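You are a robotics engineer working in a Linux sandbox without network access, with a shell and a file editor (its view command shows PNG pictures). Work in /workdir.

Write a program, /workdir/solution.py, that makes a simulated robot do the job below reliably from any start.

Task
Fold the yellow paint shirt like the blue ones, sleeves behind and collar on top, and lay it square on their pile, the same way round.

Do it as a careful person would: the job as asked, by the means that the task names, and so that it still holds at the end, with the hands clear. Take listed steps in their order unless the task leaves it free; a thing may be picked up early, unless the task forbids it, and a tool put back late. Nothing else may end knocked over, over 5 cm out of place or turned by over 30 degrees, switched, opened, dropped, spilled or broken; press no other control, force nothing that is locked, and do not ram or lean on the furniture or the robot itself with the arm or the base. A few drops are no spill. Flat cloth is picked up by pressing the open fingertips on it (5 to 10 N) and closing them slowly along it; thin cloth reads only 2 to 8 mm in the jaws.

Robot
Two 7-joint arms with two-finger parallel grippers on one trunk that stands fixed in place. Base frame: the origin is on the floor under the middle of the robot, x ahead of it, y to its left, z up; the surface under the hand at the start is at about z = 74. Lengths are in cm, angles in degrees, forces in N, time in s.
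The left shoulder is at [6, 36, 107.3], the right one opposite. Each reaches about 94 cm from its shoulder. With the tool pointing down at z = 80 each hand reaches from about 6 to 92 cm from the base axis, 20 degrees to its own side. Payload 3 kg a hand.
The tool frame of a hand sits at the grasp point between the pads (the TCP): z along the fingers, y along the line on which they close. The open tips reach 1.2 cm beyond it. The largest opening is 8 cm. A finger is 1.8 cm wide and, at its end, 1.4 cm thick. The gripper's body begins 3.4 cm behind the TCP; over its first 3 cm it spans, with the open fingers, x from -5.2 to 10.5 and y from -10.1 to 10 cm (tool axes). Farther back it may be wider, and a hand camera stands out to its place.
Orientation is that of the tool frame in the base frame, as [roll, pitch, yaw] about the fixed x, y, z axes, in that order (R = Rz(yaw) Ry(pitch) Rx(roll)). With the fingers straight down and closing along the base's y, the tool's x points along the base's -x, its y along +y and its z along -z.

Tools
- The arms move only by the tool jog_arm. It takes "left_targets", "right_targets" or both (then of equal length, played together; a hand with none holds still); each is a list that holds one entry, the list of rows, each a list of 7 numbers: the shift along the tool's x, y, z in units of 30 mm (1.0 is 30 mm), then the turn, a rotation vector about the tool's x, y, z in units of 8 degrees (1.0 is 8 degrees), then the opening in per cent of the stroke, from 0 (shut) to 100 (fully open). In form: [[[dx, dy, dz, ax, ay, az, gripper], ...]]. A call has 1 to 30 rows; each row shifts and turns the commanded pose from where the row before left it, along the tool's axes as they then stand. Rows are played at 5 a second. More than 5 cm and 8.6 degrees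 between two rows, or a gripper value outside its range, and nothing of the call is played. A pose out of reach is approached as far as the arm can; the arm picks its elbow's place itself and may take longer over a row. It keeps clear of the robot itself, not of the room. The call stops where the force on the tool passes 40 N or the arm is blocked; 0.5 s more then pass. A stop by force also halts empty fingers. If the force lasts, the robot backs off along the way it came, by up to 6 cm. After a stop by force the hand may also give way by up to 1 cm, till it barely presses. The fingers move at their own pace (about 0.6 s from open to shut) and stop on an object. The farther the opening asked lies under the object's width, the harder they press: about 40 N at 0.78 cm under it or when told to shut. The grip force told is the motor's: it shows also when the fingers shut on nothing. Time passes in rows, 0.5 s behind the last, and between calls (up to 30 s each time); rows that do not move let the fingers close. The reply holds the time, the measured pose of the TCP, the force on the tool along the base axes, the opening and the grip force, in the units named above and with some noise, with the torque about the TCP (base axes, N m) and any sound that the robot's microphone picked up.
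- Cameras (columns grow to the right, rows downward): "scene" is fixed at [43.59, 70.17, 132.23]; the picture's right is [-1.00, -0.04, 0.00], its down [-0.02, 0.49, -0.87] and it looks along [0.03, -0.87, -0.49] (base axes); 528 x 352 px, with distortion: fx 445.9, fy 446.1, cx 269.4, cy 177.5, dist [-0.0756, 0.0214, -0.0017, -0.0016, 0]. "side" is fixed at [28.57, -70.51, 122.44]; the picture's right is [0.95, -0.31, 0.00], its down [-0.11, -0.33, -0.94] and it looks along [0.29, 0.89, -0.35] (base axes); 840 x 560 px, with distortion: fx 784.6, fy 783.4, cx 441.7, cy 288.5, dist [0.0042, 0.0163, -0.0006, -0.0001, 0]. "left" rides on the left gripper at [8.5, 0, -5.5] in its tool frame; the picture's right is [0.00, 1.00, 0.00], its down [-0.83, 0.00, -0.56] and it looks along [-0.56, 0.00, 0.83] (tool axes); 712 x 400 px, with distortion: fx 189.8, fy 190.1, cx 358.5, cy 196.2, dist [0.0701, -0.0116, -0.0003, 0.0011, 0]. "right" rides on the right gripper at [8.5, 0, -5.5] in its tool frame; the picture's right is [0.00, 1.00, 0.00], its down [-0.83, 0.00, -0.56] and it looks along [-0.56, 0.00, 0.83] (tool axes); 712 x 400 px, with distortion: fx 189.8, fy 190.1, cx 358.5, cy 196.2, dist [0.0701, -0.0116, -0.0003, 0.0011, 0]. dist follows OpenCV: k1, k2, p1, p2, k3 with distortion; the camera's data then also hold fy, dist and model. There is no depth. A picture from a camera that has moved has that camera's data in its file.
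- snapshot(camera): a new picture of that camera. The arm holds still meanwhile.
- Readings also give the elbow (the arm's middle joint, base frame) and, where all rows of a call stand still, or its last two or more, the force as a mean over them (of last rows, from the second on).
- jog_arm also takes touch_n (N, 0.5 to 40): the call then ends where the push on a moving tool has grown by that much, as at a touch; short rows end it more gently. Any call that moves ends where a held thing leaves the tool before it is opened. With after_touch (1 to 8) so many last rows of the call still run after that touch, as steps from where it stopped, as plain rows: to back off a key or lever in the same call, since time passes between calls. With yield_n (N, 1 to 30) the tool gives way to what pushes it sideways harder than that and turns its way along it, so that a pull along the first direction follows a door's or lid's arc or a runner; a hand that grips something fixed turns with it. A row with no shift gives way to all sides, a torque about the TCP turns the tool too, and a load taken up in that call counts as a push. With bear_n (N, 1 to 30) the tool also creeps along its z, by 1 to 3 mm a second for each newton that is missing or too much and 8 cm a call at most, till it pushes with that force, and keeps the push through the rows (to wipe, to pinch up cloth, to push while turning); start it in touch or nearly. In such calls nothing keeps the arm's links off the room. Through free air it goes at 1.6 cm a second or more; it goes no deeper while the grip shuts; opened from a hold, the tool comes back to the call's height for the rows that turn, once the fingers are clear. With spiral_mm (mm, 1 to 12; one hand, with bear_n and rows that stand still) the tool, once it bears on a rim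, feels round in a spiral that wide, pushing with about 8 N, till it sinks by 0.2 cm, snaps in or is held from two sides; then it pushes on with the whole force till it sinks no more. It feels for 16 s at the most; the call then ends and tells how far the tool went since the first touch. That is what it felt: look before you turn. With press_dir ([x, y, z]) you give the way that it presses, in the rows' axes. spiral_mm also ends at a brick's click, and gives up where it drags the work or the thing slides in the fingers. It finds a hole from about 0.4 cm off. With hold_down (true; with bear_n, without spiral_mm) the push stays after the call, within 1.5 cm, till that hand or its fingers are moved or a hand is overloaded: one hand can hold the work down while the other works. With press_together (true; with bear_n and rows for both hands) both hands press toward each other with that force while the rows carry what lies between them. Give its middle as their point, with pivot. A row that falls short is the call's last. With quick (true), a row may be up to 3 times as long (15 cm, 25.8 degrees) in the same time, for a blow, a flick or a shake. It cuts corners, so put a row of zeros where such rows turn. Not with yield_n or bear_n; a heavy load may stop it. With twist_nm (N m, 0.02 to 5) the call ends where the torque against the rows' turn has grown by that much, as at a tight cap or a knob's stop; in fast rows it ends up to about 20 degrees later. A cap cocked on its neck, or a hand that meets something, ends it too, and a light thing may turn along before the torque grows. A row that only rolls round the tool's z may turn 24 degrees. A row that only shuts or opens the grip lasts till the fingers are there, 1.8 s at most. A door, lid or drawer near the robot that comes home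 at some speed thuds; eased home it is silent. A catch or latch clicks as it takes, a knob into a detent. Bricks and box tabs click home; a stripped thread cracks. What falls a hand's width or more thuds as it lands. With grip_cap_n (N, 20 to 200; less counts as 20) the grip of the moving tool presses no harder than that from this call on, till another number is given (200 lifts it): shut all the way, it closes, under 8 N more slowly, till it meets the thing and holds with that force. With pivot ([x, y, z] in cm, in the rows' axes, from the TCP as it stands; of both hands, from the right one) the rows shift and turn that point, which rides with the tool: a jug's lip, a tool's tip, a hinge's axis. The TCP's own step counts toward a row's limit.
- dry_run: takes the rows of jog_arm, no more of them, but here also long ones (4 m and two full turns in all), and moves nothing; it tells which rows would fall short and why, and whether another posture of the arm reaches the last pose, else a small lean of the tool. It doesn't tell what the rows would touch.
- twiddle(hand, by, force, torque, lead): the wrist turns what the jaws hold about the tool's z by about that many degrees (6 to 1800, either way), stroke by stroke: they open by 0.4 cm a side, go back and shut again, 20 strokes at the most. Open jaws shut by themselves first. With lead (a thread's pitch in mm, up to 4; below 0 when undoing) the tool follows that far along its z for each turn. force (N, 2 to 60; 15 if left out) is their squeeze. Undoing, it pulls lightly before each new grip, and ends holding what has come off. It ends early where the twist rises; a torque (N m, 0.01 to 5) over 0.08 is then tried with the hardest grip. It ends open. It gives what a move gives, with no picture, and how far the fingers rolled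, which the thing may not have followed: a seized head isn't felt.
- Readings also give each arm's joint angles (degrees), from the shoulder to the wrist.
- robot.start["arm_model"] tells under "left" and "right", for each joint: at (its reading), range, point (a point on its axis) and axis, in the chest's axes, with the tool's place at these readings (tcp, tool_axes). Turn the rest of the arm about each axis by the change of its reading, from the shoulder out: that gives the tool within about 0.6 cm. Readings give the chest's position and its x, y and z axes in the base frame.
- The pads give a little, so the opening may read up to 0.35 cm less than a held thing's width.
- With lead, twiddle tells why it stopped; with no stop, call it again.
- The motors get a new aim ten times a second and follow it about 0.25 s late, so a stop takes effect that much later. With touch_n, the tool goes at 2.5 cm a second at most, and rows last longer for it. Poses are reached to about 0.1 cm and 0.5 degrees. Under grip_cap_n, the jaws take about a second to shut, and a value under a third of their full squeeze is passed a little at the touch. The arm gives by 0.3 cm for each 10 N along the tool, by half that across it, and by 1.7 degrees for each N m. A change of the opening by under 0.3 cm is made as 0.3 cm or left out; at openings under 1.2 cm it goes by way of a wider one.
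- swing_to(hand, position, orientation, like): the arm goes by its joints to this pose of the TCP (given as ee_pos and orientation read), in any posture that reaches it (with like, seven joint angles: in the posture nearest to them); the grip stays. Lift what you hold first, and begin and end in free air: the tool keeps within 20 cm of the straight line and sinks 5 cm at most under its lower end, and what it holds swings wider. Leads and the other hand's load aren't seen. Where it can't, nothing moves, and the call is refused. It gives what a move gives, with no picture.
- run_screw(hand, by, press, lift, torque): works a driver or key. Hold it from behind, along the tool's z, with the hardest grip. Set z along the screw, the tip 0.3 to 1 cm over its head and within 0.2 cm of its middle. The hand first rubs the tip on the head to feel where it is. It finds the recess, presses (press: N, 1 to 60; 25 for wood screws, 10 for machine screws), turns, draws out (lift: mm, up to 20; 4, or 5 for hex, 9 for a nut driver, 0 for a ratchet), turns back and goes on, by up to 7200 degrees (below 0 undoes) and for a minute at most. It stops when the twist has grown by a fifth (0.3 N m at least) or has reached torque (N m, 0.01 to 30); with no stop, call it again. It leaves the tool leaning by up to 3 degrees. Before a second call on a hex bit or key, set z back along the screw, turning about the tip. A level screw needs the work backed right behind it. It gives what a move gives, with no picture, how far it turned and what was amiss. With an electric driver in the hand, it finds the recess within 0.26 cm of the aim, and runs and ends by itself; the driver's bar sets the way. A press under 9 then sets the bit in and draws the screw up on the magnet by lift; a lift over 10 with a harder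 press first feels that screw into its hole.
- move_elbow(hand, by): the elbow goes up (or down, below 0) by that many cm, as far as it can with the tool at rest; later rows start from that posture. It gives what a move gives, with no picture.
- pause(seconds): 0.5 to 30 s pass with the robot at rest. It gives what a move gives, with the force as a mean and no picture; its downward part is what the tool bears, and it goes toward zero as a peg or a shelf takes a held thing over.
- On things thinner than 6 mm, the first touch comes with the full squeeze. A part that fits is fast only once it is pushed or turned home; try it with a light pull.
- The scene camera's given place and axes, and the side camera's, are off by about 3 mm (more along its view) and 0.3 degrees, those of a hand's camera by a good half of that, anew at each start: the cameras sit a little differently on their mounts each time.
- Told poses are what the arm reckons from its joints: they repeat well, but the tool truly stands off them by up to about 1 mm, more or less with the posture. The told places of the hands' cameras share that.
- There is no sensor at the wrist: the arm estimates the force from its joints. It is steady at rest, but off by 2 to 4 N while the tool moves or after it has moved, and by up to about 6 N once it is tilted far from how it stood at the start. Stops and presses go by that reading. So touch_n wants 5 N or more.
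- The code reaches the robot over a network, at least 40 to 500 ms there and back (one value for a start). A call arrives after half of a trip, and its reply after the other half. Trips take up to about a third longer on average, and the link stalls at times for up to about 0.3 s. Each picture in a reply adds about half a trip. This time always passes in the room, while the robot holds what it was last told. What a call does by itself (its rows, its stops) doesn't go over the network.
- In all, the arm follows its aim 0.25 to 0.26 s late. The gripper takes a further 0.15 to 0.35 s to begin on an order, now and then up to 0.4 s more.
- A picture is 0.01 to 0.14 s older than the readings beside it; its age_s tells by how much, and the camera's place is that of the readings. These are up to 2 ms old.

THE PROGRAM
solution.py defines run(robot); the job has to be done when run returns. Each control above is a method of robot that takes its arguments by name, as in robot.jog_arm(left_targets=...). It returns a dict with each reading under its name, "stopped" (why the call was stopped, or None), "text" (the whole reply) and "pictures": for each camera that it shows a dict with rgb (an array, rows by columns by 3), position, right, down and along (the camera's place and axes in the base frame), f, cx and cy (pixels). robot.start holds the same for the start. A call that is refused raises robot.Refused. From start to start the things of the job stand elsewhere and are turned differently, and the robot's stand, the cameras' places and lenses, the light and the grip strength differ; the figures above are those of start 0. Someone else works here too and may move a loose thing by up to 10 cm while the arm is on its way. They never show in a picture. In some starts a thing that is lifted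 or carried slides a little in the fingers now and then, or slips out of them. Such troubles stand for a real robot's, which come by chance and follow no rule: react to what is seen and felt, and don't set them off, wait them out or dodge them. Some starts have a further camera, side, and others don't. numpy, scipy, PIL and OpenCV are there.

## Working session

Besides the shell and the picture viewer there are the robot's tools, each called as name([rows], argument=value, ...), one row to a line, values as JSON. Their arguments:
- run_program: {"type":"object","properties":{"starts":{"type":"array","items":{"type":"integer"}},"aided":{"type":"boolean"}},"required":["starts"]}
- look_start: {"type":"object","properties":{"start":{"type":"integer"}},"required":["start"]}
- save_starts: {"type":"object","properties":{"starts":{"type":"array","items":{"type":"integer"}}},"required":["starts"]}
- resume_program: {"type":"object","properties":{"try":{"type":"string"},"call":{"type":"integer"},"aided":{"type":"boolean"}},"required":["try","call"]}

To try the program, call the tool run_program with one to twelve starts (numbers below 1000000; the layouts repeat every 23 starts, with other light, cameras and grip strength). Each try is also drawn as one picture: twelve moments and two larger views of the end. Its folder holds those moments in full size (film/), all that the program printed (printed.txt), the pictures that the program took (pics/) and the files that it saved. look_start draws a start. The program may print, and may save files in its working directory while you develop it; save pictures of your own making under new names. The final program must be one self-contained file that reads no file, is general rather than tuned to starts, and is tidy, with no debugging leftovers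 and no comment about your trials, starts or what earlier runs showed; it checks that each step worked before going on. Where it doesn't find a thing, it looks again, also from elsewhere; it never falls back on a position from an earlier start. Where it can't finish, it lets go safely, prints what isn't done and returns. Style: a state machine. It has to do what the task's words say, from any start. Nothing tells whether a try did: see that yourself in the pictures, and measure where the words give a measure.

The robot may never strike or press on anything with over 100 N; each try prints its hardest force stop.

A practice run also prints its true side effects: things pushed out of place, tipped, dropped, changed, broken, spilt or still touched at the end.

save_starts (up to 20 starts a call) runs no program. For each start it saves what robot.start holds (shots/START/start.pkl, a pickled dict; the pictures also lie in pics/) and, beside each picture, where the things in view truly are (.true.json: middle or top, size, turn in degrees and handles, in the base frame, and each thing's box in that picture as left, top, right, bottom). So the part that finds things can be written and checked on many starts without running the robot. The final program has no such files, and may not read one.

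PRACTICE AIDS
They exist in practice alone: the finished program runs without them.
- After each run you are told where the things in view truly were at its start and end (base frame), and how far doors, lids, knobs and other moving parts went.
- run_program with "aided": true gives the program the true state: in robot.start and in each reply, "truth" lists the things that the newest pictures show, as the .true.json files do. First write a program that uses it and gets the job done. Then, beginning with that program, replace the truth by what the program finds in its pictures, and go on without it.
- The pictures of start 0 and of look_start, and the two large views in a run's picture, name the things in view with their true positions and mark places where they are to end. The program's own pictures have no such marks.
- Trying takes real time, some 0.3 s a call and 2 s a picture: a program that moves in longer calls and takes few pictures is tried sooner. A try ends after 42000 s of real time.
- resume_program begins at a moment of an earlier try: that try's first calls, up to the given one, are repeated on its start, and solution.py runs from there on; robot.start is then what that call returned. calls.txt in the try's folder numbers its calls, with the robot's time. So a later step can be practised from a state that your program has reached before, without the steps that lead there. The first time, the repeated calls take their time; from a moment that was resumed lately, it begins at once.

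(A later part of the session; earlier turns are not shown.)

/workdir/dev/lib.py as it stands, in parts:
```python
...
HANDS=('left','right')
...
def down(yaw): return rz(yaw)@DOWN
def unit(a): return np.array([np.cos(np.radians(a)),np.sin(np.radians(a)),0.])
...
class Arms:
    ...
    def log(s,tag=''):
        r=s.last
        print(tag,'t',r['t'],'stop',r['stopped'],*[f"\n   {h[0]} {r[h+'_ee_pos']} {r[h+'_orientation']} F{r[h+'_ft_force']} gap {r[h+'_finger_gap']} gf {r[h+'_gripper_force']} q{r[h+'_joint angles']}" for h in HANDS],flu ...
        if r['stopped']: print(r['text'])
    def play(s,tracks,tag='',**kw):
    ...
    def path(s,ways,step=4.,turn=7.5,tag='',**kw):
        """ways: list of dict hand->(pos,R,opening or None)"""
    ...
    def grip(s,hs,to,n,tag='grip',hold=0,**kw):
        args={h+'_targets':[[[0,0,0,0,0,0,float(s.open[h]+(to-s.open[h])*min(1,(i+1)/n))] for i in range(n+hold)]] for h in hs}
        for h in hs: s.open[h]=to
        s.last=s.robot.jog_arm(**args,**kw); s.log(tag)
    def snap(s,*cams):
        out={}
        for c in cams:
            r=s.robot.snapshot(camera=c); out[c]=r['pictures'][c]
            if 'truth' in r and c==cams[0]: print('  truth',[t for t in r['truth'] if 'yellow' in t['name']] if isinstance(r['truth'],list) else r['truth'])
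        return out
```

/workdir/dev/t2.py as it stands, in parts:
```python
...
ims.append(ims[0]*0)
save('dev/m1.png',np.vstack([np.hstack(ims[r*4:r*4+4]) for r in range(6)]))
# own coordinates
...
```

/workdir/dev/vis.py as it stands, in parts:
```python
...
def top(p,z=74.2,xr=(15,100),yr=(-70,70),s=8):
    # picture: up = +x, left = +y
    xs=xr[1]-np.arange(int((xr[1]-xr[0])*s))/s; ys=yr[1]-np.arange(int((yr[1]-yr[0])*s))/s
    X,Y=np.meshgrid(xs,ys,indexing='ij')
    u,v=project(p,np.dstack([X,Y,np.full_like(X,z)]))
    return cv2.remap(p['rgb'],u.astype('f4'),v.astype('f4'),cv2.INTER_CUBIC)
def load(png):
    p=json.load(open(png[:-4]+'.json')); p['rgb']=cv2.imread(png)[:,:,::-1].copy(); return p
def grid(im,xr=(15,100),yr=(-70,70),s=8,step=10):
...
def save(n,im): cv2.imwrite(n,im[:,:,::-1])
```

```bash
cd /workdir; ls runs/003_start0 runs/003_start0/*/; cat runs/003_start0/calls.txt | cut -c1-200; head -c 7000 runs/003_start0/printed.txt
```

```text
runs/003_start0:
calls.txt
film
film.png
pics
printed.txt
solution.py

runs/003_start0/film/:
00_0s.png
01_9s.png
02_9s.png
03_16s.png
04_19s.png
05_24s.png
06_24s.png
07_29s.png
08_33s.png
09_36s.png
10_36s.png
11_37s.png

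runs/003_start0/pics/:
000_left.json
000_left.png
000_right.json
000_right.png
000_scene.json
000_scene.png
000_side.json
000_side.png
002_left.json
002_left.png
003_right.json
003_right.png
007_left.json
007_left.png
008_right.json
008_right.png
009_side.json
009_side.png
012_left.json
012_left.png
013_right.json
013_right.png
014_side.json
014_side.png
016_left.json
016_left.png
017_right.json
017_right.png
018_side.json
018_side.png
019_scene.json
019_scene.png
021_left.json
021_left.png
022_right.json
022_right.png
023_side.json
023_side.png
024_scene.json
024_scene.png
026_side.json
026_side.png
027_scene.json
027_scene.png
029_side.json
029_side.png
030_scene.json
030_scene.png
032_left.json
032_left.png
033_right.json
033_right.png
034_side.json
034_side.png
035_scene.json
035_scene.png
1 2.2 s jog_arm
2 2.3 s snapshot
3 2.5 s snapshot
4 8.8 s jog_arm
5 10.6 s jog_arm
6 10.7 s snapshot
7 10.8 s snapshot
8 11.0 s snapshot
9 16.2 s jog_arm
10 16.4 s snapshot
11 16.5 s snapshot
12 16.7 s snapshot
13 18.8 s jog_arm
14 18.9 s snapshot
15 19.0 s snapshot
16 19.2 s snapshot
17 19.4 s snapshot
18 22.9 s jog_arm
19 23.0 s snapshot
20 23.2 s snapshot
21 23.4 s snapshot
22 23.5 s snapshot
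23 28.4 s jog_arm
24 28.5 s snapshot
25 28.7 s snapshot
26 32.5 s jog_arm
27 32.6 s snapshot
28 32.8 s snapshot
29 35.8 s jog_arm
30 35.9 s snapshot
31 36.1 s snapshot
32 36.2 s snapshot
33 36.4 s snapshot
[{'name': 'yellow paint shirt', 'centre': [57.9, 4.1, 74.2], 'corners': [[33.7, -11.0, 74.2], [67.6, -21.9, 74.3], [71.1, 28.5, 74.3], [35.9, 22.3, 74.2]], 'top_z': 74.8, 'own_corners': [[35.9, 22.3, 74.2], [33.7, -11.0, 74.2], [67.6, -21.9, 74.3], [71.1, 28.5, 74.3]], 'lies_open': 1.0, 'neck': [78.1, 2.7, 74.2]}, {'name': 'folded blue paint shirt', 'centre': [45.4, -40.8, 77.1], 'size': [18.9, 22.9, 2.1], 'yaw': -59.0, 'tilt': 0, 'foot_top_z': [76.1, 78.2]}, {'name': 'folded blue paint shirt', 'centre': [45.9, -40.3, 75.0], 'size': [18.9, 22.9, 2.1], 'yaw': -61.0, 'tilt': 0, 'foot_top_z': [73.8, 76.2]}]
view t 2.2 stop None 
   l [39.98, 20.01, 118.01] [179.9, 0.1, -179.9] F[0.2, 0.2, -0.5] gap 8.0 gf 0.0 q[12.4, -34.1, 10.1, 134.9, 5.7, 78.8, 19.8] 
   r [39.9, -25.07, 117.94] [-180.0, 0.2, -179.9] F[1.5, 2.3, -2.7] gap 8.0 gf 0.1 q[8.8, -37.5, 6.9, 137.6, 4.2, 79.6, 13.5]
['stopped', 'text', 't', 'left_ee_pos', 'left_orientation', 'left_ft_force', 'left_wrist_torque', 'left_finger_gap', 'left_gripper_force', 'left_joint angles', 'left_elbow', 'right_ee_pos', 'right_orientation', 'right_ft_force', 'right_wrist_torque', 'right_finger_gap', 'right_gripper_force', 'right_joint angles', 'right_elbow', "left joints allow a turn about the tool's z of", "right joints allow a turn about the tool's z of", 'chest position', 'chest axes', 'truth', 'pictures'] []
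  truth [{'name': 'yellow paint shirt', 'centre': [57.9, 4.1, 74.2], 'corners': [[33.7, -11.0, 74.2], [67.6, -21.9, 74.3], [71.1, 28.5, 74.3], [35.9, 22.3, 74.2]], 'top_z': 74.8, 'own_corners': [[35.9, 22.3, 74.2], [33.7, -11.0, 74.2], [67.6, -21.9, 74.3], [71.1, 28.5, 74.3]], 'lies_open': 1.0, 'neck': [78.1, 2.7, 74.2]}]
above t 8.8 stop None 
   l [74.8, 12.06, 76.4] [179.7, 0.2, -4.2] F[0.7, 0.4, 0.8] gap 4.0 gf 0.0 q[13.0, 56.6, 7.9, 78.0, -8.7, 46.1, -160.7] 
   r [37.44, 14.9, 76.44] [-180.0, -0.2, 176.0] F[-0.3, -0.1, -0.4] gap 4.0 gf 0.0 q[36.0, 40.6, 21.3, 113.3, -27.0, 31.0, 80.1]
bear t 10.6 stop None 
   l [74.81, 12.04, 75.49] [179.8, 0.1, -4.1] F[-1.3, 1.3, 5.4] gap 4.0 gf 0.1 q[13.2, 57.7, 7.8, 77.3, -8.9, 45.6, -160.5] 
   r [37.46, 14.89, 75.49] [-180.0, -0.1, 175.9] F[-1.4, -2.4, 7.5] gap 4.0 gf 0.0 q[36.6, 41.8, 20.5, 112.9, -27.5, 30.1, 80.5]
t: 10.6
left_ee_pos: [74.81, 12.04, 75.49]
left_orientation: [179.8, 0.1, -4.1]
left_ft_force: [-1.3, 1.3, 5.4]
left_mean force: [-0.51, 0.94, 2.76]
left_wrist_torque: [-0.05, 0.0, 0.06]
left_finger_gap: 4.0
left_gripper_force: 0.1
left_joint angles: [13.2, 57.7, 7.8, 77.3, -8.9, 45.6, -160.5]
left_elbow: [36.0, 27.79, 117.29]
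right_ee_pos: [37.46, 14.89, 75.49]
right_orientation: [-180.0, -0.1, 175.9]
right_ft_force: [-1.4, -2.4, 7.5]
right_mean force: [-0.75, -1.44, 3.86]
right_wrist_torque: [0.03, -0.01, 0.16]
right_finger_gap: 4.0
right_gripper_force: 0.0
right_joint angles: [36.6, 41.8, 20.5, 112.9, -27.5, 30.1, 80.5]
right_elbow: [25.8, -17.69, 125.73]
left joints allow a turn about the tool's z of: [60.0, -300.0]
right joints allow a turn about the tool's z of: [90.0, -310.0]
chest position: [-0.02, -0.02, 107.29]
chest axes: [[1.0, 0.0, 0.0003], [0.0, 1.0, 0.0001], [-0.0003, -0.0001, 1.0]]
  truth [{'name': 'yellow paint shirt', 'centre': [57.9, 4.1, 74.2], 'corners': [[33.7, -10.9, 74.2], [67.7, -21.9, 74.2], [71.1, 28.5, 74.3], [36.0, 22.3, 74.2]], 'top_z': 74.8, 'own_corners': [[36.0, 22.3, 74.2], [33.7, -10.9, 74.2], [67.7, -21.9, 74.2], [71.1, 28.5, 74.3]], 'lies_open': 1.0, 'neck': [78.2, 2.7, 74.2]}]
close t 16.2 stop None 
   l [74.88, 12.02, 75.47] [179.8, 0.0, -4.1] F[-1.1, 0.1, 7.9] gap 0.35 gf 39.7 q[13.1, 57.8, 7.9, 77.2, -9.1, 45.6, -160.3] 
   r [37.46, 14.87, 75.5] [179.8, 0.0, 176.0] F[0.3, -1.5, 7.6] gap 0.35 gf 40.4 q[36.6, 41.7, 20.4, 113.0, -27.4, 29.8, 80.4]
t: 16.2
left_ee_pos: [74.88, 12.02, 75.47]
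left_orientation: [179.8, 0.0, -4.1]
left_ft_force: [-1.1, 0.1, 7.9]
left_mean force: [-0.75, 0.8, 6.95]
left_wrist_torque: [-0.02, -0.09, 0.04]
left_finger_gap: 0.35
left_gripper_force: 39.7
left_joint angles: [13.1, 57.8, 7.9, 77.2, -9.1, 45.6, -160.3]
left_elbow: [35.99, 27.8, 117.2]
right_ee_pos: [37.46, 14.87, 75.5]
right_orientation: [179.8, 0.0, 176.0]
right_ft_force: [0.3, -1.5, 7.6]
right_mean force: [0.25, -1.5, 7.0]
right_wrist_torque: [0.2, 0.02, 0.05]
right_finger_gap: 0.35
right_gripper_force: 40.4
right_joint angles: [36.6, 41.7, 20.4, 113.0, -27.4, 29.8, 80.4]
right_elbow: [25.8, -17.69, 125.73]
left joints allow a turn about the tool's z of: [60.0, -300.0]
right joints allow a turn about the tool's z of: [90.0, -310.0]
chest position: [-0.02, -0.02, 107.29]
chest axes: [[1.0, 0.0, 0.0003], [0.0, 1.0, 0.0001], [-0.0003, -0.0001, 1.0]]
  truth [{'name': 'yellow paint shirt', 'centre': [58.1, 5.1, 74.3], 'corners': [[33.9, -9.0, 74.2], [67.9, -19.9, 74.2], [71.7, 26.8, 74.3], [35.9, 20.3, 74.2]], 'top_z': 76.2, 'own_corners': [[35.9, 20.3, 74.2], [33.9, -9.0, 74.2], [67.9, -19.9, 74.2], [71.7, 26.8, 74.3]], 'lies_open': 0.97, 'neck': [78.3, 4.8, 74.2]}]
lift t 18.8 stop None 
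   l [74.71, 12.31, 84.5] [179.9, 0.3, -4.0] F[0.6, 0.8, -1.2] gap 0.35 gf 40.3 q[11.6, 47.7, 9.7, 81.3, -8.8, 52.1, -160.4] 
   r [37.45, 14.73, 84.61] [180.0, -0.2, 176.0] F[0.3, 0.8, -0.8] gap 0.35 gf 40.1 q[32.4, 30.2, 26.0, 116.4, -20.7, 37.9, 75.9]
  truth [{'name': 'yellow paint shirt', 'centre': [58.3, 6.6, 77.0], 'corners': [[34.4, -5.2, 74.3], [67.5, -16.5, 74.3], [80.1, 10.6, 82.2], [35.4, 15.7, 79.0]], 'top_z': 84.9, 'own_corners': [[35.4, 15.4, 77.9], [34.4, -5.2, 74.3], [68.5, -15.8, 74.2], [70.7, 20.9, 74.1]], 'lies_open': 0.72, 'neck': [78.5, 7.9, 77.7]}]
hang t 22.9 stop None 
   l [74.13, 2.9, 111.95] [-179.7, -0.4, -3.5] F[0.7, 1.1, 0.9] gap 0.35 gf 39.9 q[20.8, 48.5, 12.7, 38.8, -9.9, 93.2, -154.8] 
   r [36.86, 5.65, 112.07] [-179.7, -0.1, 176.0] F[-0.3, -0.2, -0.3] gap 0.35 gf 39.8 q[21.7, -7.9, 30.4, 118.9, 4.2, 68.2, 54.2]
  truth [{'name': 'yellow paint shirt', 'centre': [58.2, 4.2, 99.8], 'corners': [[35.6, 3.9, 109.2], [79.4, 1.4, 109.1], [79.9, 2.3, 98.3], [35.7, 8.0, 86.8]], 'top_z': 112.3, 'own_corners': [[34.9, 6.9, 105.3], [35.6, 6.8, 86.8], [69.7, 2.6, 78.3], [69.9, 5.3, 96.3]], 'lies_open': 0.12, 'neck': [78.1, 2.4, 103.7]}]
turn t 28.4 stop None 
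   l [33.14, 21.84, 113.08] [-179.9, 0.1, 89.8] F[0.3, -0.2, 0.3] gap 0.32 gf 40.1 q[14.3, -47.8, 10.4, 150.6, 8.0, 76.9, -70.7] 
   r [33.04, -15.77, 112.86] [-179.7, -0.3, -90.0] F[0.0, 0.8, -1.0] gap 0.35 gf 40.4 q[36.4, -40.5, 0.6, 147.2, -0.1, 73.2, -53.2]
  truth [{'name': 'yellow paint shirt', 'centre': [32.7, 5.8, 100.8], 'corners': [[32.2, 27.5, 99.4], [30.6, -16.8, 87.6], [34.5, -17.0, 109.8], [32.8, 27.2, 110.2]], 'top_z': 113.5, 'own_corners': [[31.8, -17.7, 106.1], [31.8, -16.9, 87.5], [32.3, 17.4, 79.5], [31.5, 17.2, 97.5]], 'lies_open': 0.11, 'neck': [32.7, 25.8, 104.8]}]
lay1 t 32.5 stop None 
   l [51.87, 21.72, 91.92] [-179.9, 0.0, 90.2] F[-1.3, 0.3, 0.1] gap 0.32 gf 40.5 q[6.3, 2.7, 10.9, 140.6, -0.7, 36.8, -72.1] 
   r [51.86, -15.59, 92.0] [179.9, 0.3, 
```

View /workdir/runs/003_start0/film.png

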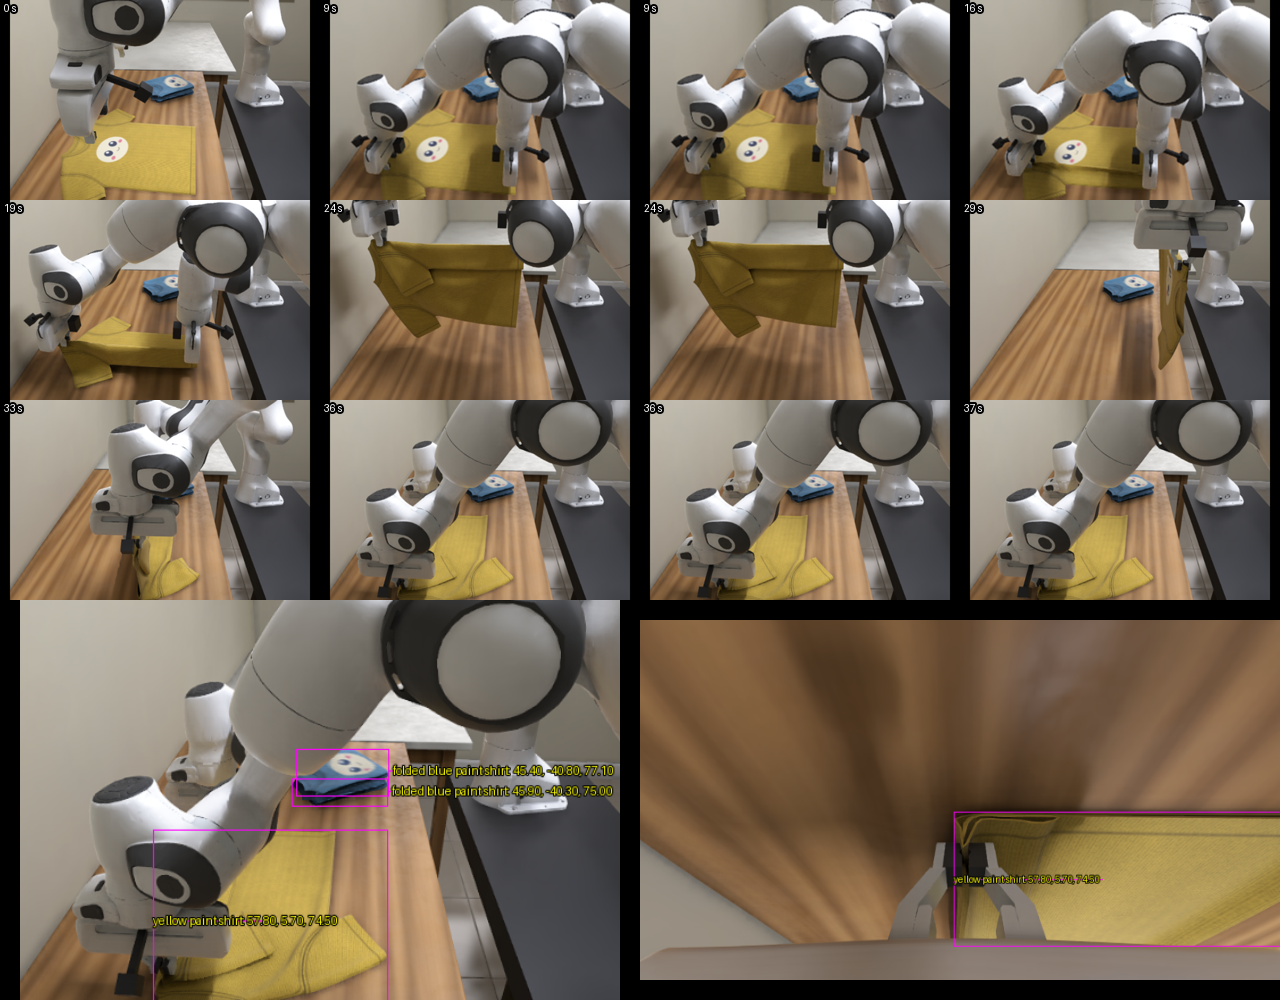

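```bash
cd /workdir; cat > dev/mont.py <<'E'
import sys,cv2,glob,numpy as np,os
# usage: mont.py run cols width names...
run=sys.argv[1]; cols=int(sys.argv[2]); W=int(sys.argv[3])
d=glob.glob(f'runs/{run}*')[0]
fs=[]
for n in sys.argv[4:]:
    fs+=sorted(glob.glob(f'{d}/pics/{n}*.png')) or sorted(glob.glob(f'{d}/{n}*.png')) or sorted(glob.glob(f'{d}/{n}*.jpg'))
H=int(W*2/3); ims=[]
for f in fs:
    im=cv2.imread(f); s=min(W/im.shape[1],H/im.shape[0]); im=cv2.resize(im,None,fx=s,fy=s,interpolation=cv2.INTER_AREA if s<1 else cv2.INTER_CUBIC)
    c=np.zeros((H,W,3),'u1'); c[:im.shape[0],:im.shape[1]]=im[:H,:W]; cv2.putText(c,os.path.basename(f),(4,14),0,.5,(255,255,255),1); ims.append(c)
while len(ims)%cols: ims.append(ims[0]*0)
cv2.imwrite('dev/m1.png',np.vstack([np.hstack(ims[i:i+cols]) for i in range(0,len(ims),cols)]))
E
python3 dev/mont.py 003 3 560 002 012 013 016 017 018 023 026 029 032 033 034
```

```text
(no output)
```

View /workdir/dev/m1.png

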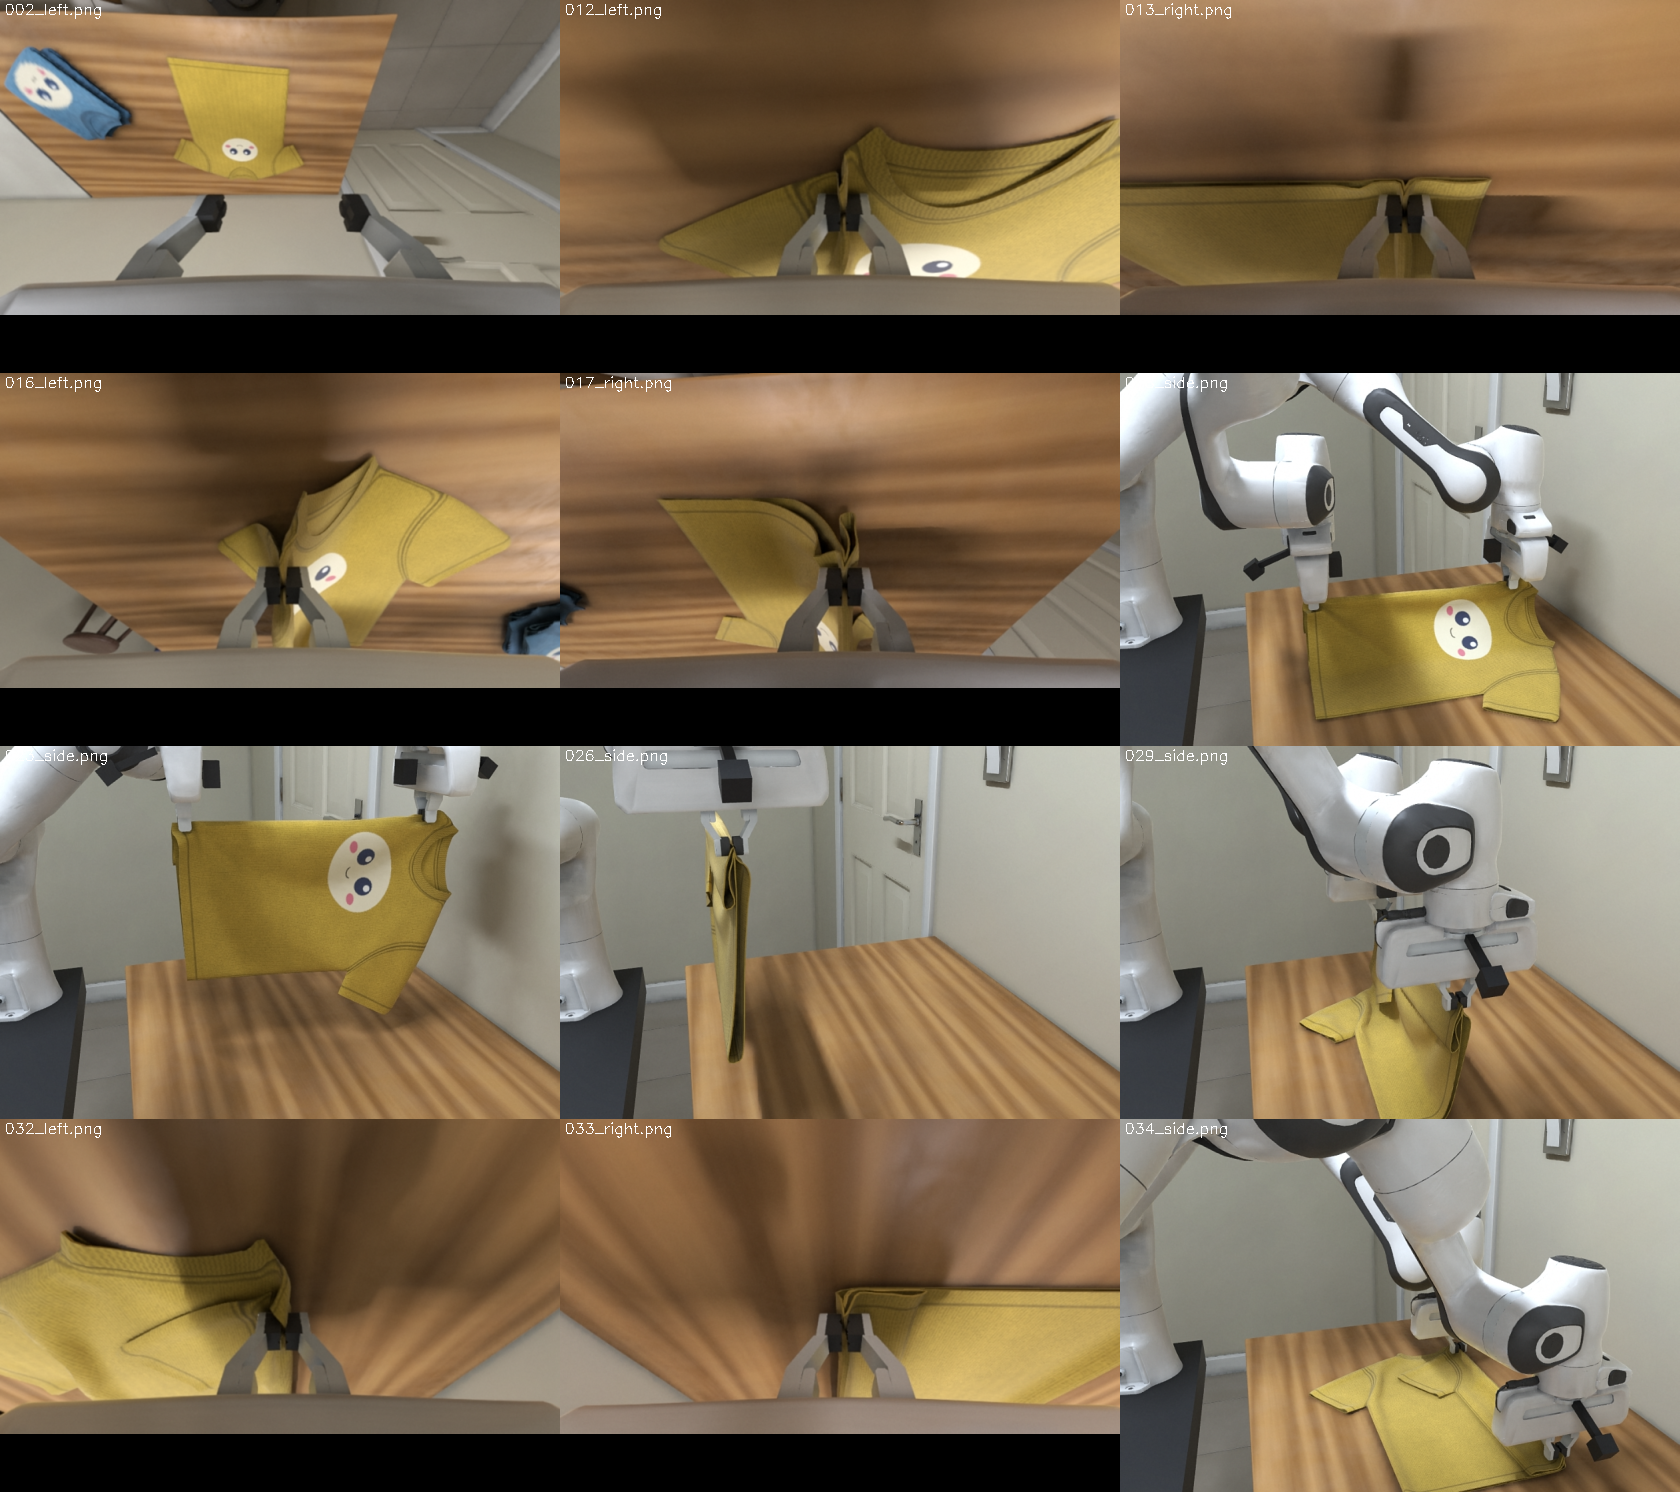

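```bash
cd /workdir; python3 - <<'E'
s=open('dev/lib.py').read()
a=s.index("        print(tag,'t'"); b=s.index("        if r['stopped']: print(r['text'])")
s=s[:a]+"""        print(tag,r['t'],r['stopped'] or '',*[f"| {h[0]} {np.round(r[h+'_ee_pos'],1).tolist()} y{r[h+'_orientation'][2]} Fz{r[h+'_ft_force'][2]} g{r[h+'_finger_gap']}" for h in HANDS],flush=True)\n"""+s[b:]
a=s.index("            if 'truth' in r and c==cams[0]"); b=s.index("        return out")
s=s[:a]+"""            if 'truth' in r:
                y=[t for t in r['truth'] if 'yellow' in t['name']]
                if y:
                    s.truth=y[0]
                    if c==cams[0]: print('  T',*[f"{k}={v}" for k,v in y[0].items() if k not in('name','lies_open')])
                b=[t for t in r['truth'] if 'blue' in t['name']]
                if b: s.pile=max(b,key=lambda t:t['centre'][2])
"""+s[b:]
open('dev/lib.py','w').write(s)
E
cat > dev/e2.py <<'E'
def run(robot):
    A=Arms(robot); half=18.75
    def bar(c,a): return {'left':(np.array(c)+half*unit(a),down(a-180)),'right':(np.array(c)-half*unit(a),down(a))}
    A.path([bar([65,3,79.5],90),bar([55,3,79.5],90)],step=2,tag='roll1')
    A.snap('right','left','side')
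    A.path([bar([45,3,79.5],90)],step=2,tag='roll2')
    A.snap('right','left','side')
    A.path([bar([40,3,79],90),bar([36.3,3,76.6],90)],step=1.5,tag='roll3')
    A.snap('right','left','side')
    A.grip(HANDS,30,4,hold=1)
    A.snap('right','left')
    A.path([bar([35.5,3,82],90)],step=1.5,tag='up')
    A.path([{'left':([36,18,108],down(0),50),'right':([36,-14,108],down(90),50)}],tag='view')
    A.snap('left','right','side')
    c=np.array(A.truth['corners']); ctr=c.mean(0)
    neck=np.array(A.truth['neck']); oc=np.array(A.truth['own_corners']); hemy=oc[:2,1].mean()
    m=np.array([ctr[0],hemy+21.7,0]); w=7.3
    def bar2(c,a,z): return {'right':(np.array([*c[:2],z])+w*unit(a),down(a+180)),'left':(np.array([*c[:2],z])-w*unit(a),down(a))}
    A.path([{'left':([m[0]-w,18,95],down(0)),'right':([m[0]+w,-14,95],down(179))},bar2(m,0,84),bar2(m,0,76.3)],tag='above')
    A.grip(HANDS,50,5,tag='bear',bear_n=7)
    A.grip(HANDS,0,8,hold=1,tag='close',bear_n=7)
    A.snap('right','left')
    A.path([bar2(m,0,86)],step=2,tag='lift')
    A.snap('side','right','left')
    A.path([bar2(m,0,101),bar2([66,0],-90,101)],step=2.5,turn=6,tag='hang')
    A.snap('side','scene')
    A.path([bar2([65,0],-90,97),bar2([52,0],-90,84),bar2([42,0],-90,77)],step=2,tag='lay')
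    A.snap('side','right','left')
    A.grip(HANDS,30,4,hold=1)
    A.path([bar2([41.5,0],-90,83)],step=1.5,tag='up')
    A.path([{'left':([40,28,105],down(-45),50),'right':([40,-8,105],down(0),50)}],tag='view')
    A.snap('right','left','side')
E
cat dev/lib.py dev/e2.py > solution.py
```

```text
(no output)
```

resume_program(try="003_start0", call=29, aided=true)

```text
start 0: the program ran to its end; ended at 97 s after 43 calls; force stops 0; side effects: none; picture: runs/004_start0/film.png
truly, at the start (base frame, cm): yellow paint shirt middle [57.9, 4.1, 74.2], its own corners (two of the hem, then the upper outer ends) [[35.9, 22.3, 74.2], [33.7, -11.0, 74.2], [67.6, -21.9, 74.3], [71.1, 28.5, 74.3]], the middle of its top edge [78.1, 2.7, 74.2], 100% lying open; folded blue paint shirt middle [45.4, -40.8, 77.1], turned -59.0 degrees; folded blue paint shirt middle [45.9, -40.3, 75.0], turned -61.0 degrees
truly, at the end (base frame, cm): yellow paint shirt middle [50.9, 0.6, 75.5], its own corners (two of the hem, then the upper outer ends) [[59.3, 8.7, 74.5], [59.4, -4.9, 74.5], [57.1, 1.0, 74.6], [59.0, 3.4, 74.5]], the middle of its top edge [61.7, -1.0, 74.2], 29% lying open; folded blue paint shirt middle [45.4, -40.8, 77.1], turned -59.0 degrees; folded blue paint shirt middle [45.9, -40.3, 75.0], turned -61.0 degrees
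l [36.0, 17.9, 108.0] y179.9 Fz-1.4 g4.03 | r [36.0, -14.0, 108.2] y-89.9 Fz-2.3 g4.0
  T centre=[43.0, 5.7, 74.7] corners=[[34.4, 24.4, 75.2], [35.0, -17.4, 74.5], [51.4, -17.1, 75.0], [51.0, 25.5, 74.3]] top_z=76.1 own_corners=[[40.9, -17.6, 74.2], [43.5, -17.0, 74.1], [35.2, 16.7, 74.1], [49.6, 17.0, 74.9]] neck=[43.2, 25.6, 74.2]
above 61.8  | l [35.6, 4.4, 76.3] y179.9 Fz0.4 g4.03 | r [50.2, 4.3, 76.2] y-0.1 Fz0.0 g4.0
bear 63.4  | l [35.6, 4.4, 75.7] y179.9 Fz4.9 g4.03 | r [50.3, 4.3, 75.6] y-0.2 Fz6.6 g4.0
close 71.6  | l [35.7, 4.4, 75.6] y179.8 Fz7.2 g0.38 | r [50.3, 4.3, 75.8] y0.0 Fz7.7 g0.67
  T centre=[43.0, 5.4, 74.6] corners=[[34.3, 22.7, 75.3], [34.5, -15.7, 74.6], [51.6, -15.8, 75.2], [51.0, 24.2, 74.9]] top_z=76.2 own_corners=[[40.3, -16.1, 74.2], [44.1, -15.9, 74.1], [35.3, 15.1, 74.1], [49.6, 15.7, 74.9]] neck=[43.1, 24.1, 74.2]
lift 74.3  | l [35.6, 4.4, 85.8] y-179.6 Fz-1.6 g0.35 | r [50.2, 4.3, 85.7] y-0.1 Fz-0.5 g0.67
  T centre=[43.0, 4.8, 77.6] corners=[[34.9, 19.1, 74.7], [34.5, -11.2, 74.5], [51.4, -11.0, 75.2], [51.4, 19.3, 74.7]] top_z=85.9 own_corners=[[40.4, -11.4, 74.2], [43.9, -10.9, 74.1], [35.7, 9.8, 74.1], [49.6, 11.1, 75.2]] neck=[43.7, 19.7, 74.2]
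hang 75.6  | l [35.6, 4.4, 86.8] y-179.7 Fz-2.1 g0.35 | r [50.2, 4.3, 88.0] y-0.1 Fz-1.7 g0.67
  T centre=[43.5, 4.7, 78.6] corners=[[35.1, 17.1, 74.3], [35.2, -9.4, 74.5], [52.1, -9.4, 75.1], [51.5, 18.3, 74.5]] top_z=87.9 own_corners=[[41.0, -9.7, 74.2], [44.5, -9.2, 74.1], [36.8, 7.4, 74.1], [50.2, 10.3, 76.6]] neck=[43.9, 18.3, 74.2]
lay 80.1  | l [63.7, 7.2, 95.6] y90.2 Fz0.3 g0.35 | r [63.6, -7.3, 95.8] y-89.8 Fz-0.5 g0.49
lay 83.9  | l [42.0, 7.5, 77.0] y89.7 Fz0.7 g0.35 | r [41.9, -7.2, 77.1] y-90.2 Fz-0.2 g0.49
  T centre=[50.7, 0.5, 75.5] corners=[[42.1, 8.4, 75.6], [41.6, -8.5, 74.7], [61.5, -8.5, 76.8], [58.3, 13.4, 77.2]] top_z=78.0 own_corners=[[59.3, 8.8, 74.7], [59.4, -4.9, 74.6], [56.9, 1.0, 74.9], [58.9, 3.4, 74.6]] neck=[61.4, -1.0, 74.2]
grip 91.4  | l [42.0, 7.5, 77.0] y89.7 Fz0.8 g2.44 | r [41.9, -7.2, 77.2] y-90.1 Fz-0.7 g2.38
up 92.8  | l [41.5, 7.3, 83.0] y89.7 Fz-2.1 g2.44 | r [41.4, -7.3, 82.9] y-90.1 Fz-0.3 g2.38
view 96.3  | l [40.0, 28.1, 104.9] y135.4 Fz-0.5 g4.03 | r [40.0, -8.1, 105.0] y180.0 Fz-1.1 g4.0
  T centre=[50.9, 0.6, 75.5] corners=[[41.4, 7.7, 76.4], [41.2, -8.6, 75.3], [61.8, -8.5, 76.3], [58.6, 13.6, 76.3]] top_z=78.1 own_corners=[[59.3, 8.7, 74.5], [59.4, -4.9, 74.5], [57.1, 1.0, 74.6], [59.0, 3.4, 74.5]] neck=[61.7, -1.0, 74.2]
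```

```bash
cd /workdir; cat runs/004_start0/printed.txt | head -20; tail -45 runs/004_start0/calls.txt | tr '\n' ';'; ls runs/004_start0/pics/*.png | xargs -n1 basename | tr '\n' ' '; python3 dev/mont.py 004 5 400 0
```

```text
roll1 37.9  | l [55.0, 21.8, 79.5] y89.9 Fz-0.5 g0.32 | r [55.0, -15.8, 79.5] y-89.9 Fz-1.7 g0.35
  T centre=[54.0, 5.7, 75.3] corners=[[37.0, 17.1, 74.2], [44.9, -17.1, 74.2], [61.0, -17.3, 75.1], [60.7, 25.7, 75.1]] top_z=79.9 own_corners=[[57.8, -17.7, 74.7], [44.9, -17.1, 74.2], [37.0, 17.1, 74.2], [53.7, 17.1, 74.5]] neck=[60.7, 25.7, 75.1]
roll2 40.2  | l [44.9, 21.8, 79.4] y89.9 Fz0.3 g0.32 | r [45.0, -15.8, 79.5] y-89.9 Fz-3.0 g0.35
  T centre=[48.8, 5.7, 75.4] corners=[[46.1, 27.2, 77.3], [44.4, -17.7, 77.3], [56.0, -17.2, 75.3], [55.5, 27.4, 74.9]] top_z=79.8 own_corners=[[48.0, -17.8, 74.7], [44.8, -17.1, 74.2], [37.0, 17.1, 74.2], [53.7, 16.9, 74.5]] neck=[50.8, 25.7, 75.1]
roll3 42.6  | l [36.4, 21.7, 76.7] y89.9 Fz-0.4 g0.32 | r [36.3, -15.8, 76.6] y-90.1 Fz-0.8 g0.35
  T centre=[43.0, 5.7, 74.7] corners=[[37.8, 27.2, 74.8], [36.0, -17.7, 74.3], [51.4, -17.1, 75.0], [50.9, 25.5, 74.3]] top_z=77.0 own_corners=[[40.7, -17.8, 74.2], [43.5, -17.0, 74.2], [35.2, 16.6, 74.1], [49.5, 17.0, 74.9]] neck=[43.1, 25.7, 74.2]
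grip 49.9  | l [36.4, 21.8, 76.7] y89.8 Fz-0.6 g2.44 | r [36.3, -15.8, 76.6] y-90.2 Fz-1.5 g2.35
  T centre=[43.0, 5.7, 74.7] corners=[[37.9, 27.2, 74.4], [35.2, -17.5, 74.7], [51.4, -17.1, 75.0], [51.0, 25.5, 74.3]] top_z=76.4 own_corners=[[40.9, -17.6, 74.2], [43.5, -17.0, 74.1], [35.2, 16.7, 74.1], [49.6, 17.0, 74.9]] neck=[43.2, 25.6, 74.2]
up 51.6  | l [35.4, 21.8, 81.9] y90.3 Fz-1.7 g2.44 | r [35.5, -15.8, 81.9] y-89.7 Fz0.0 g2.35
view 55.1  | l [36.0, 17.9, 108.0] y179.9 Fz-1.4 g4.03 | r [36.0, -14.0, 108.2] y-89.9 Fz-2.3 g4.0
  T centre=[43.0, 5.7, 74.7] corners=[[34.4, 24.4, 75.2], [35.0, -17.4, 74.5], [51.4, -17.1, 75.0], [51.0, 25.5, 74.3]] top_z=76.1 own_corners=[[40.9, -17.6, 74.2], [43.5, -17.0, 74.1], [35.2, 16.7, 74.1], [49.6, 17.0, 74.9]] neck=[43.2, 25.6, 74.2]
above 61.8  | l [35.6, 4.4, 76.3] y179.9 Fz0.4 g4.03 | r [50.2, 4.3, 76.2] y-0.1 Fz0.0 g4.0
bear 63.4  | l [35.6, 4.4, 75.7] y179.9 Fz4.9 g4.03 | r [50.3, 4.3, 75.6] y-0.2 Fz6.6 g4.0
close 71.6  | l [35.7, 4.4, 75.6] y179.8 Fz7.2 g0.38 | r [50.3, 4.3, 75.8] y0.0 Fz7.7 g0.67
  T centre=[43.0, 5.4, 74.6] corners=[[34.3, 22.7, 75.3], [34.5, -15.7, 74.6], [51.6, -15.8, 75.2], [51.0, 24.2, 74.9]] top_z=76.2 own_corners=[[40.3, -16.1, 74.2], [44.1, -15.9, 74.1], [35.3, 15.1, 74.1], [49.6, 15.7, 74.9]] neck=[43.1, 24.1, 74.2]
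lift 74.3  | l [35.6, 4.4, 85.8] y-179.6 Fz-1.6 g0.35 | r [50.2, 4.3, 85.7] y-0.1 Fz-0.5 g0.67
  T centre=[43.0, 4.8, 77.6] corners=[[34.9, 19.1, 74.7], [34.5, -11.2, 74.5], [51.4, -11.0, 75.2], [51.4, 19.3, 74.7]] top_z=85.9 own_corners=[[40.4, -11.4, 74.2], [43.9, -10.9, 74.1], [35.7, 9.8, 74.1], [49.6, 11.1, 75.2]] neck=[43.7, 19.7, 74.2]
hang 75.6  | l [35.6, 4.4, 86.8] y-179.7 Fz-2.1 g0.35 | r [50.2, 4.3, 88.0] y-0.1 Fz-1.7 g0.67
  T centre=[43.5, 4.7, 78.6] corners=[[35.1, 17.1, 74.3], [35.2, -9.4, 74.5], [52.1, -9.4, 75.1], [51.5, 18.3, 74.5]] top_z=87.9 own_corners=[[41.0, -9.7, 74.2], [44.5, -9.2, 74.1], [36.8, 7.4, 74.1], [50.2, 10.3, 76.6]] neck=[43.9, 18.3, 74.2]
lay 80.1  | l [63.7, 7.2, 95.6] y90.2 Fz0.3 g0.35 | r [63.6, -7.3, 95.8] y-89.8 Fz-0.5 g0.49
28 32.8 s snapshot;29 35.8 s jog_arm;30 37.9 s jog_arm;31 38.0 s snapshot;32 38.1 s snapshot;33 38.3 s snapshot;34 40.2 s jog_arm;35 40.3 s snapshot;36 40.4 s snapshot;37 40.6 s snapshot;38 42.6 s jog_arm;39 42.9 s snapshot;40 43.1 s snapshot;41 43.2 s snapshot;42 49.9 s jog_arm;43 50.0 s snapshot;44 50.1 s snapshot;45 51.6 s jog_arm;46 55.1 s jog_arm;47 55.2 s snapshot;48 55.4 s snapshot;49 55.5 s snapshot;50 61.8 s jog_arm;51 63.4 s jog_arm;52 71.6 s jog_arm;53 71.7 s snapshot;54 71.8 s snapshot;55 74.3 s jog_arm;56 74.5 s snapshot;57 74.6 s snapshot;58 74.8 s snapshot;59 75.6 s jog_arm;60 75.7 s snapshot;61 75.9 s snapshot;62 80.1 s jog_arm;63 83.9 s jog_arm;64 84.0 s snapshot;65 84.2 s snapshot;66 84.3 s snapshot;67 91.4 s jog_arm;68 92.8 s jog_arm;69 96.3 s jog_arm;70 96.4 s snapshot;71 96.6 s snapshot;72 96.7 s snapshot;037_right.png 038_left.png 039_side.png 041_right.png 042_left.png 043_side.png 046_right.png 047_left.png 048_side.png 051_right.png 052_left.png 056_left.png 057_right.png 058_side.png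 064_right.png 065_left.png 067_side.png 068_right.png 069_left.png 071_side.png 072_scene.png 076_side.png 077_right.png 078_left.png 083_right.png 085_left.png 086_side.png 
```

View /workdir/dev/m1.png

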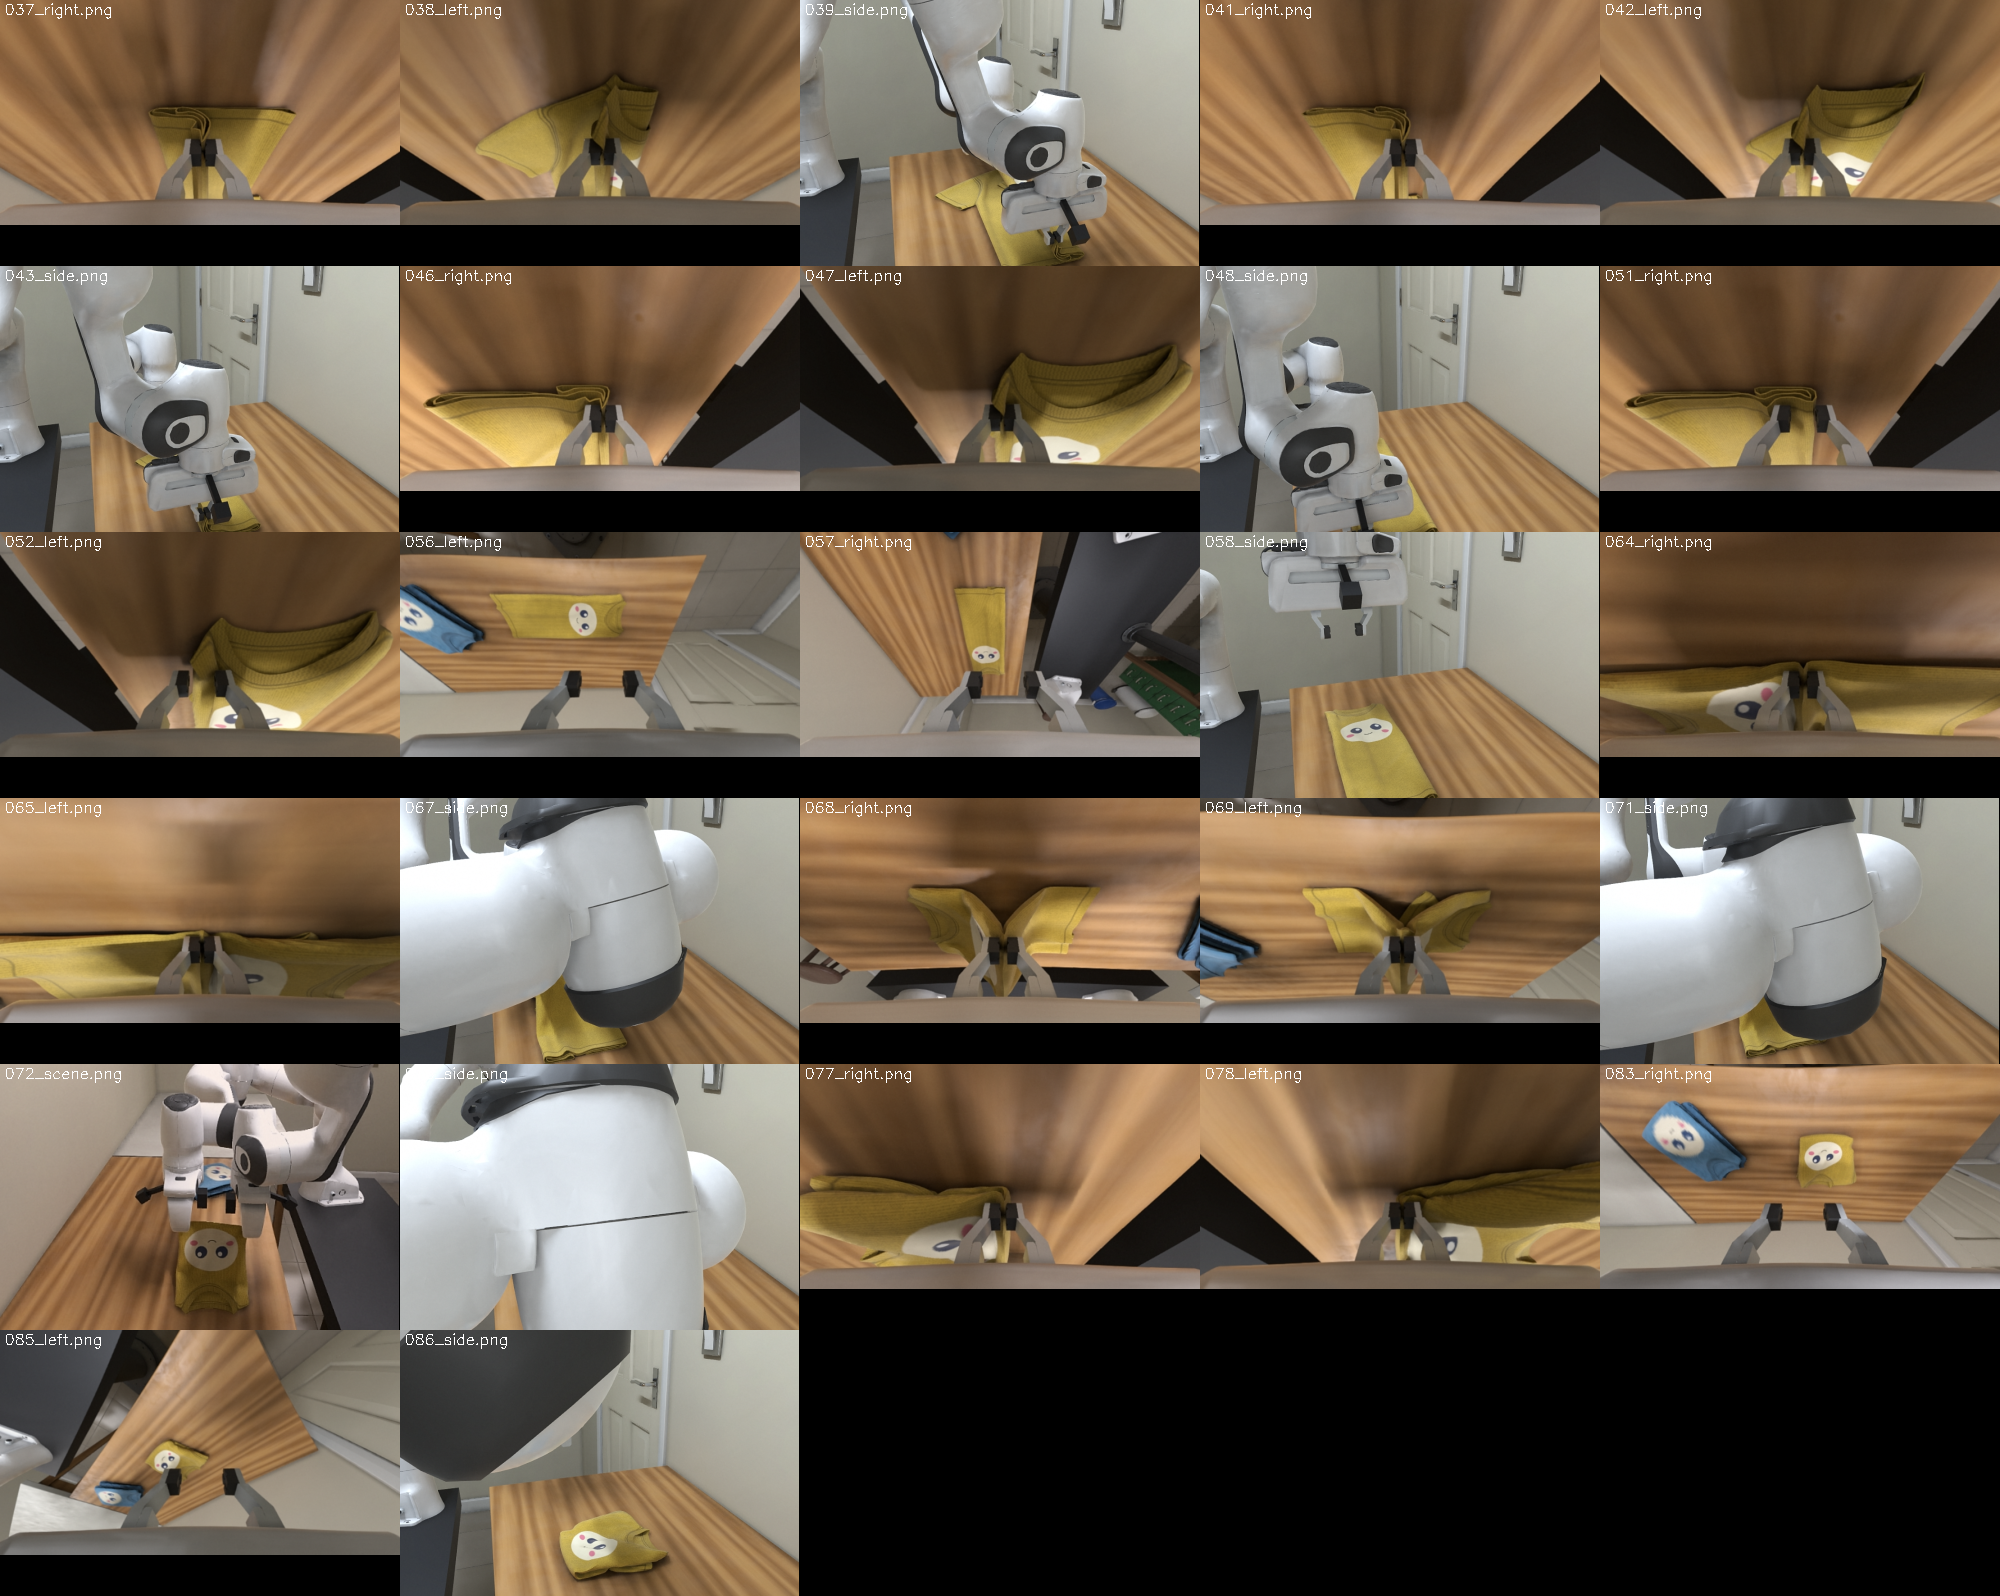

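```bash
cd /workdir; cat > dev/t3.py <<'E'
import sys; sys.path.insert(0,'dev')
from vis import *
d='runs/004_start0/pics/'
k=dict(xr=(25,70),yr=(-25,35),s=13)
a=[grid(top(load(d+f+'.png'),z=z,**k),step=5,**k) for f,z in [('056_left',74.8),('083_right',75.8)]]
b=[cv2.resize(load(d+f+'.png')['rgb'][100:300,x:x+400],(780,390),interpolation=cv2.INTER_CUBIC) for f,x in [('051_right',20),('052_left',310),('046_right',20),('069_left',160)]]
save('dev/m1.png',np.vstack([np.hstack(a),np.hstack(b[:2]),np.hstack(b[2:])]))
E
python3 dev/t3.py
```

```text
(no output)
```

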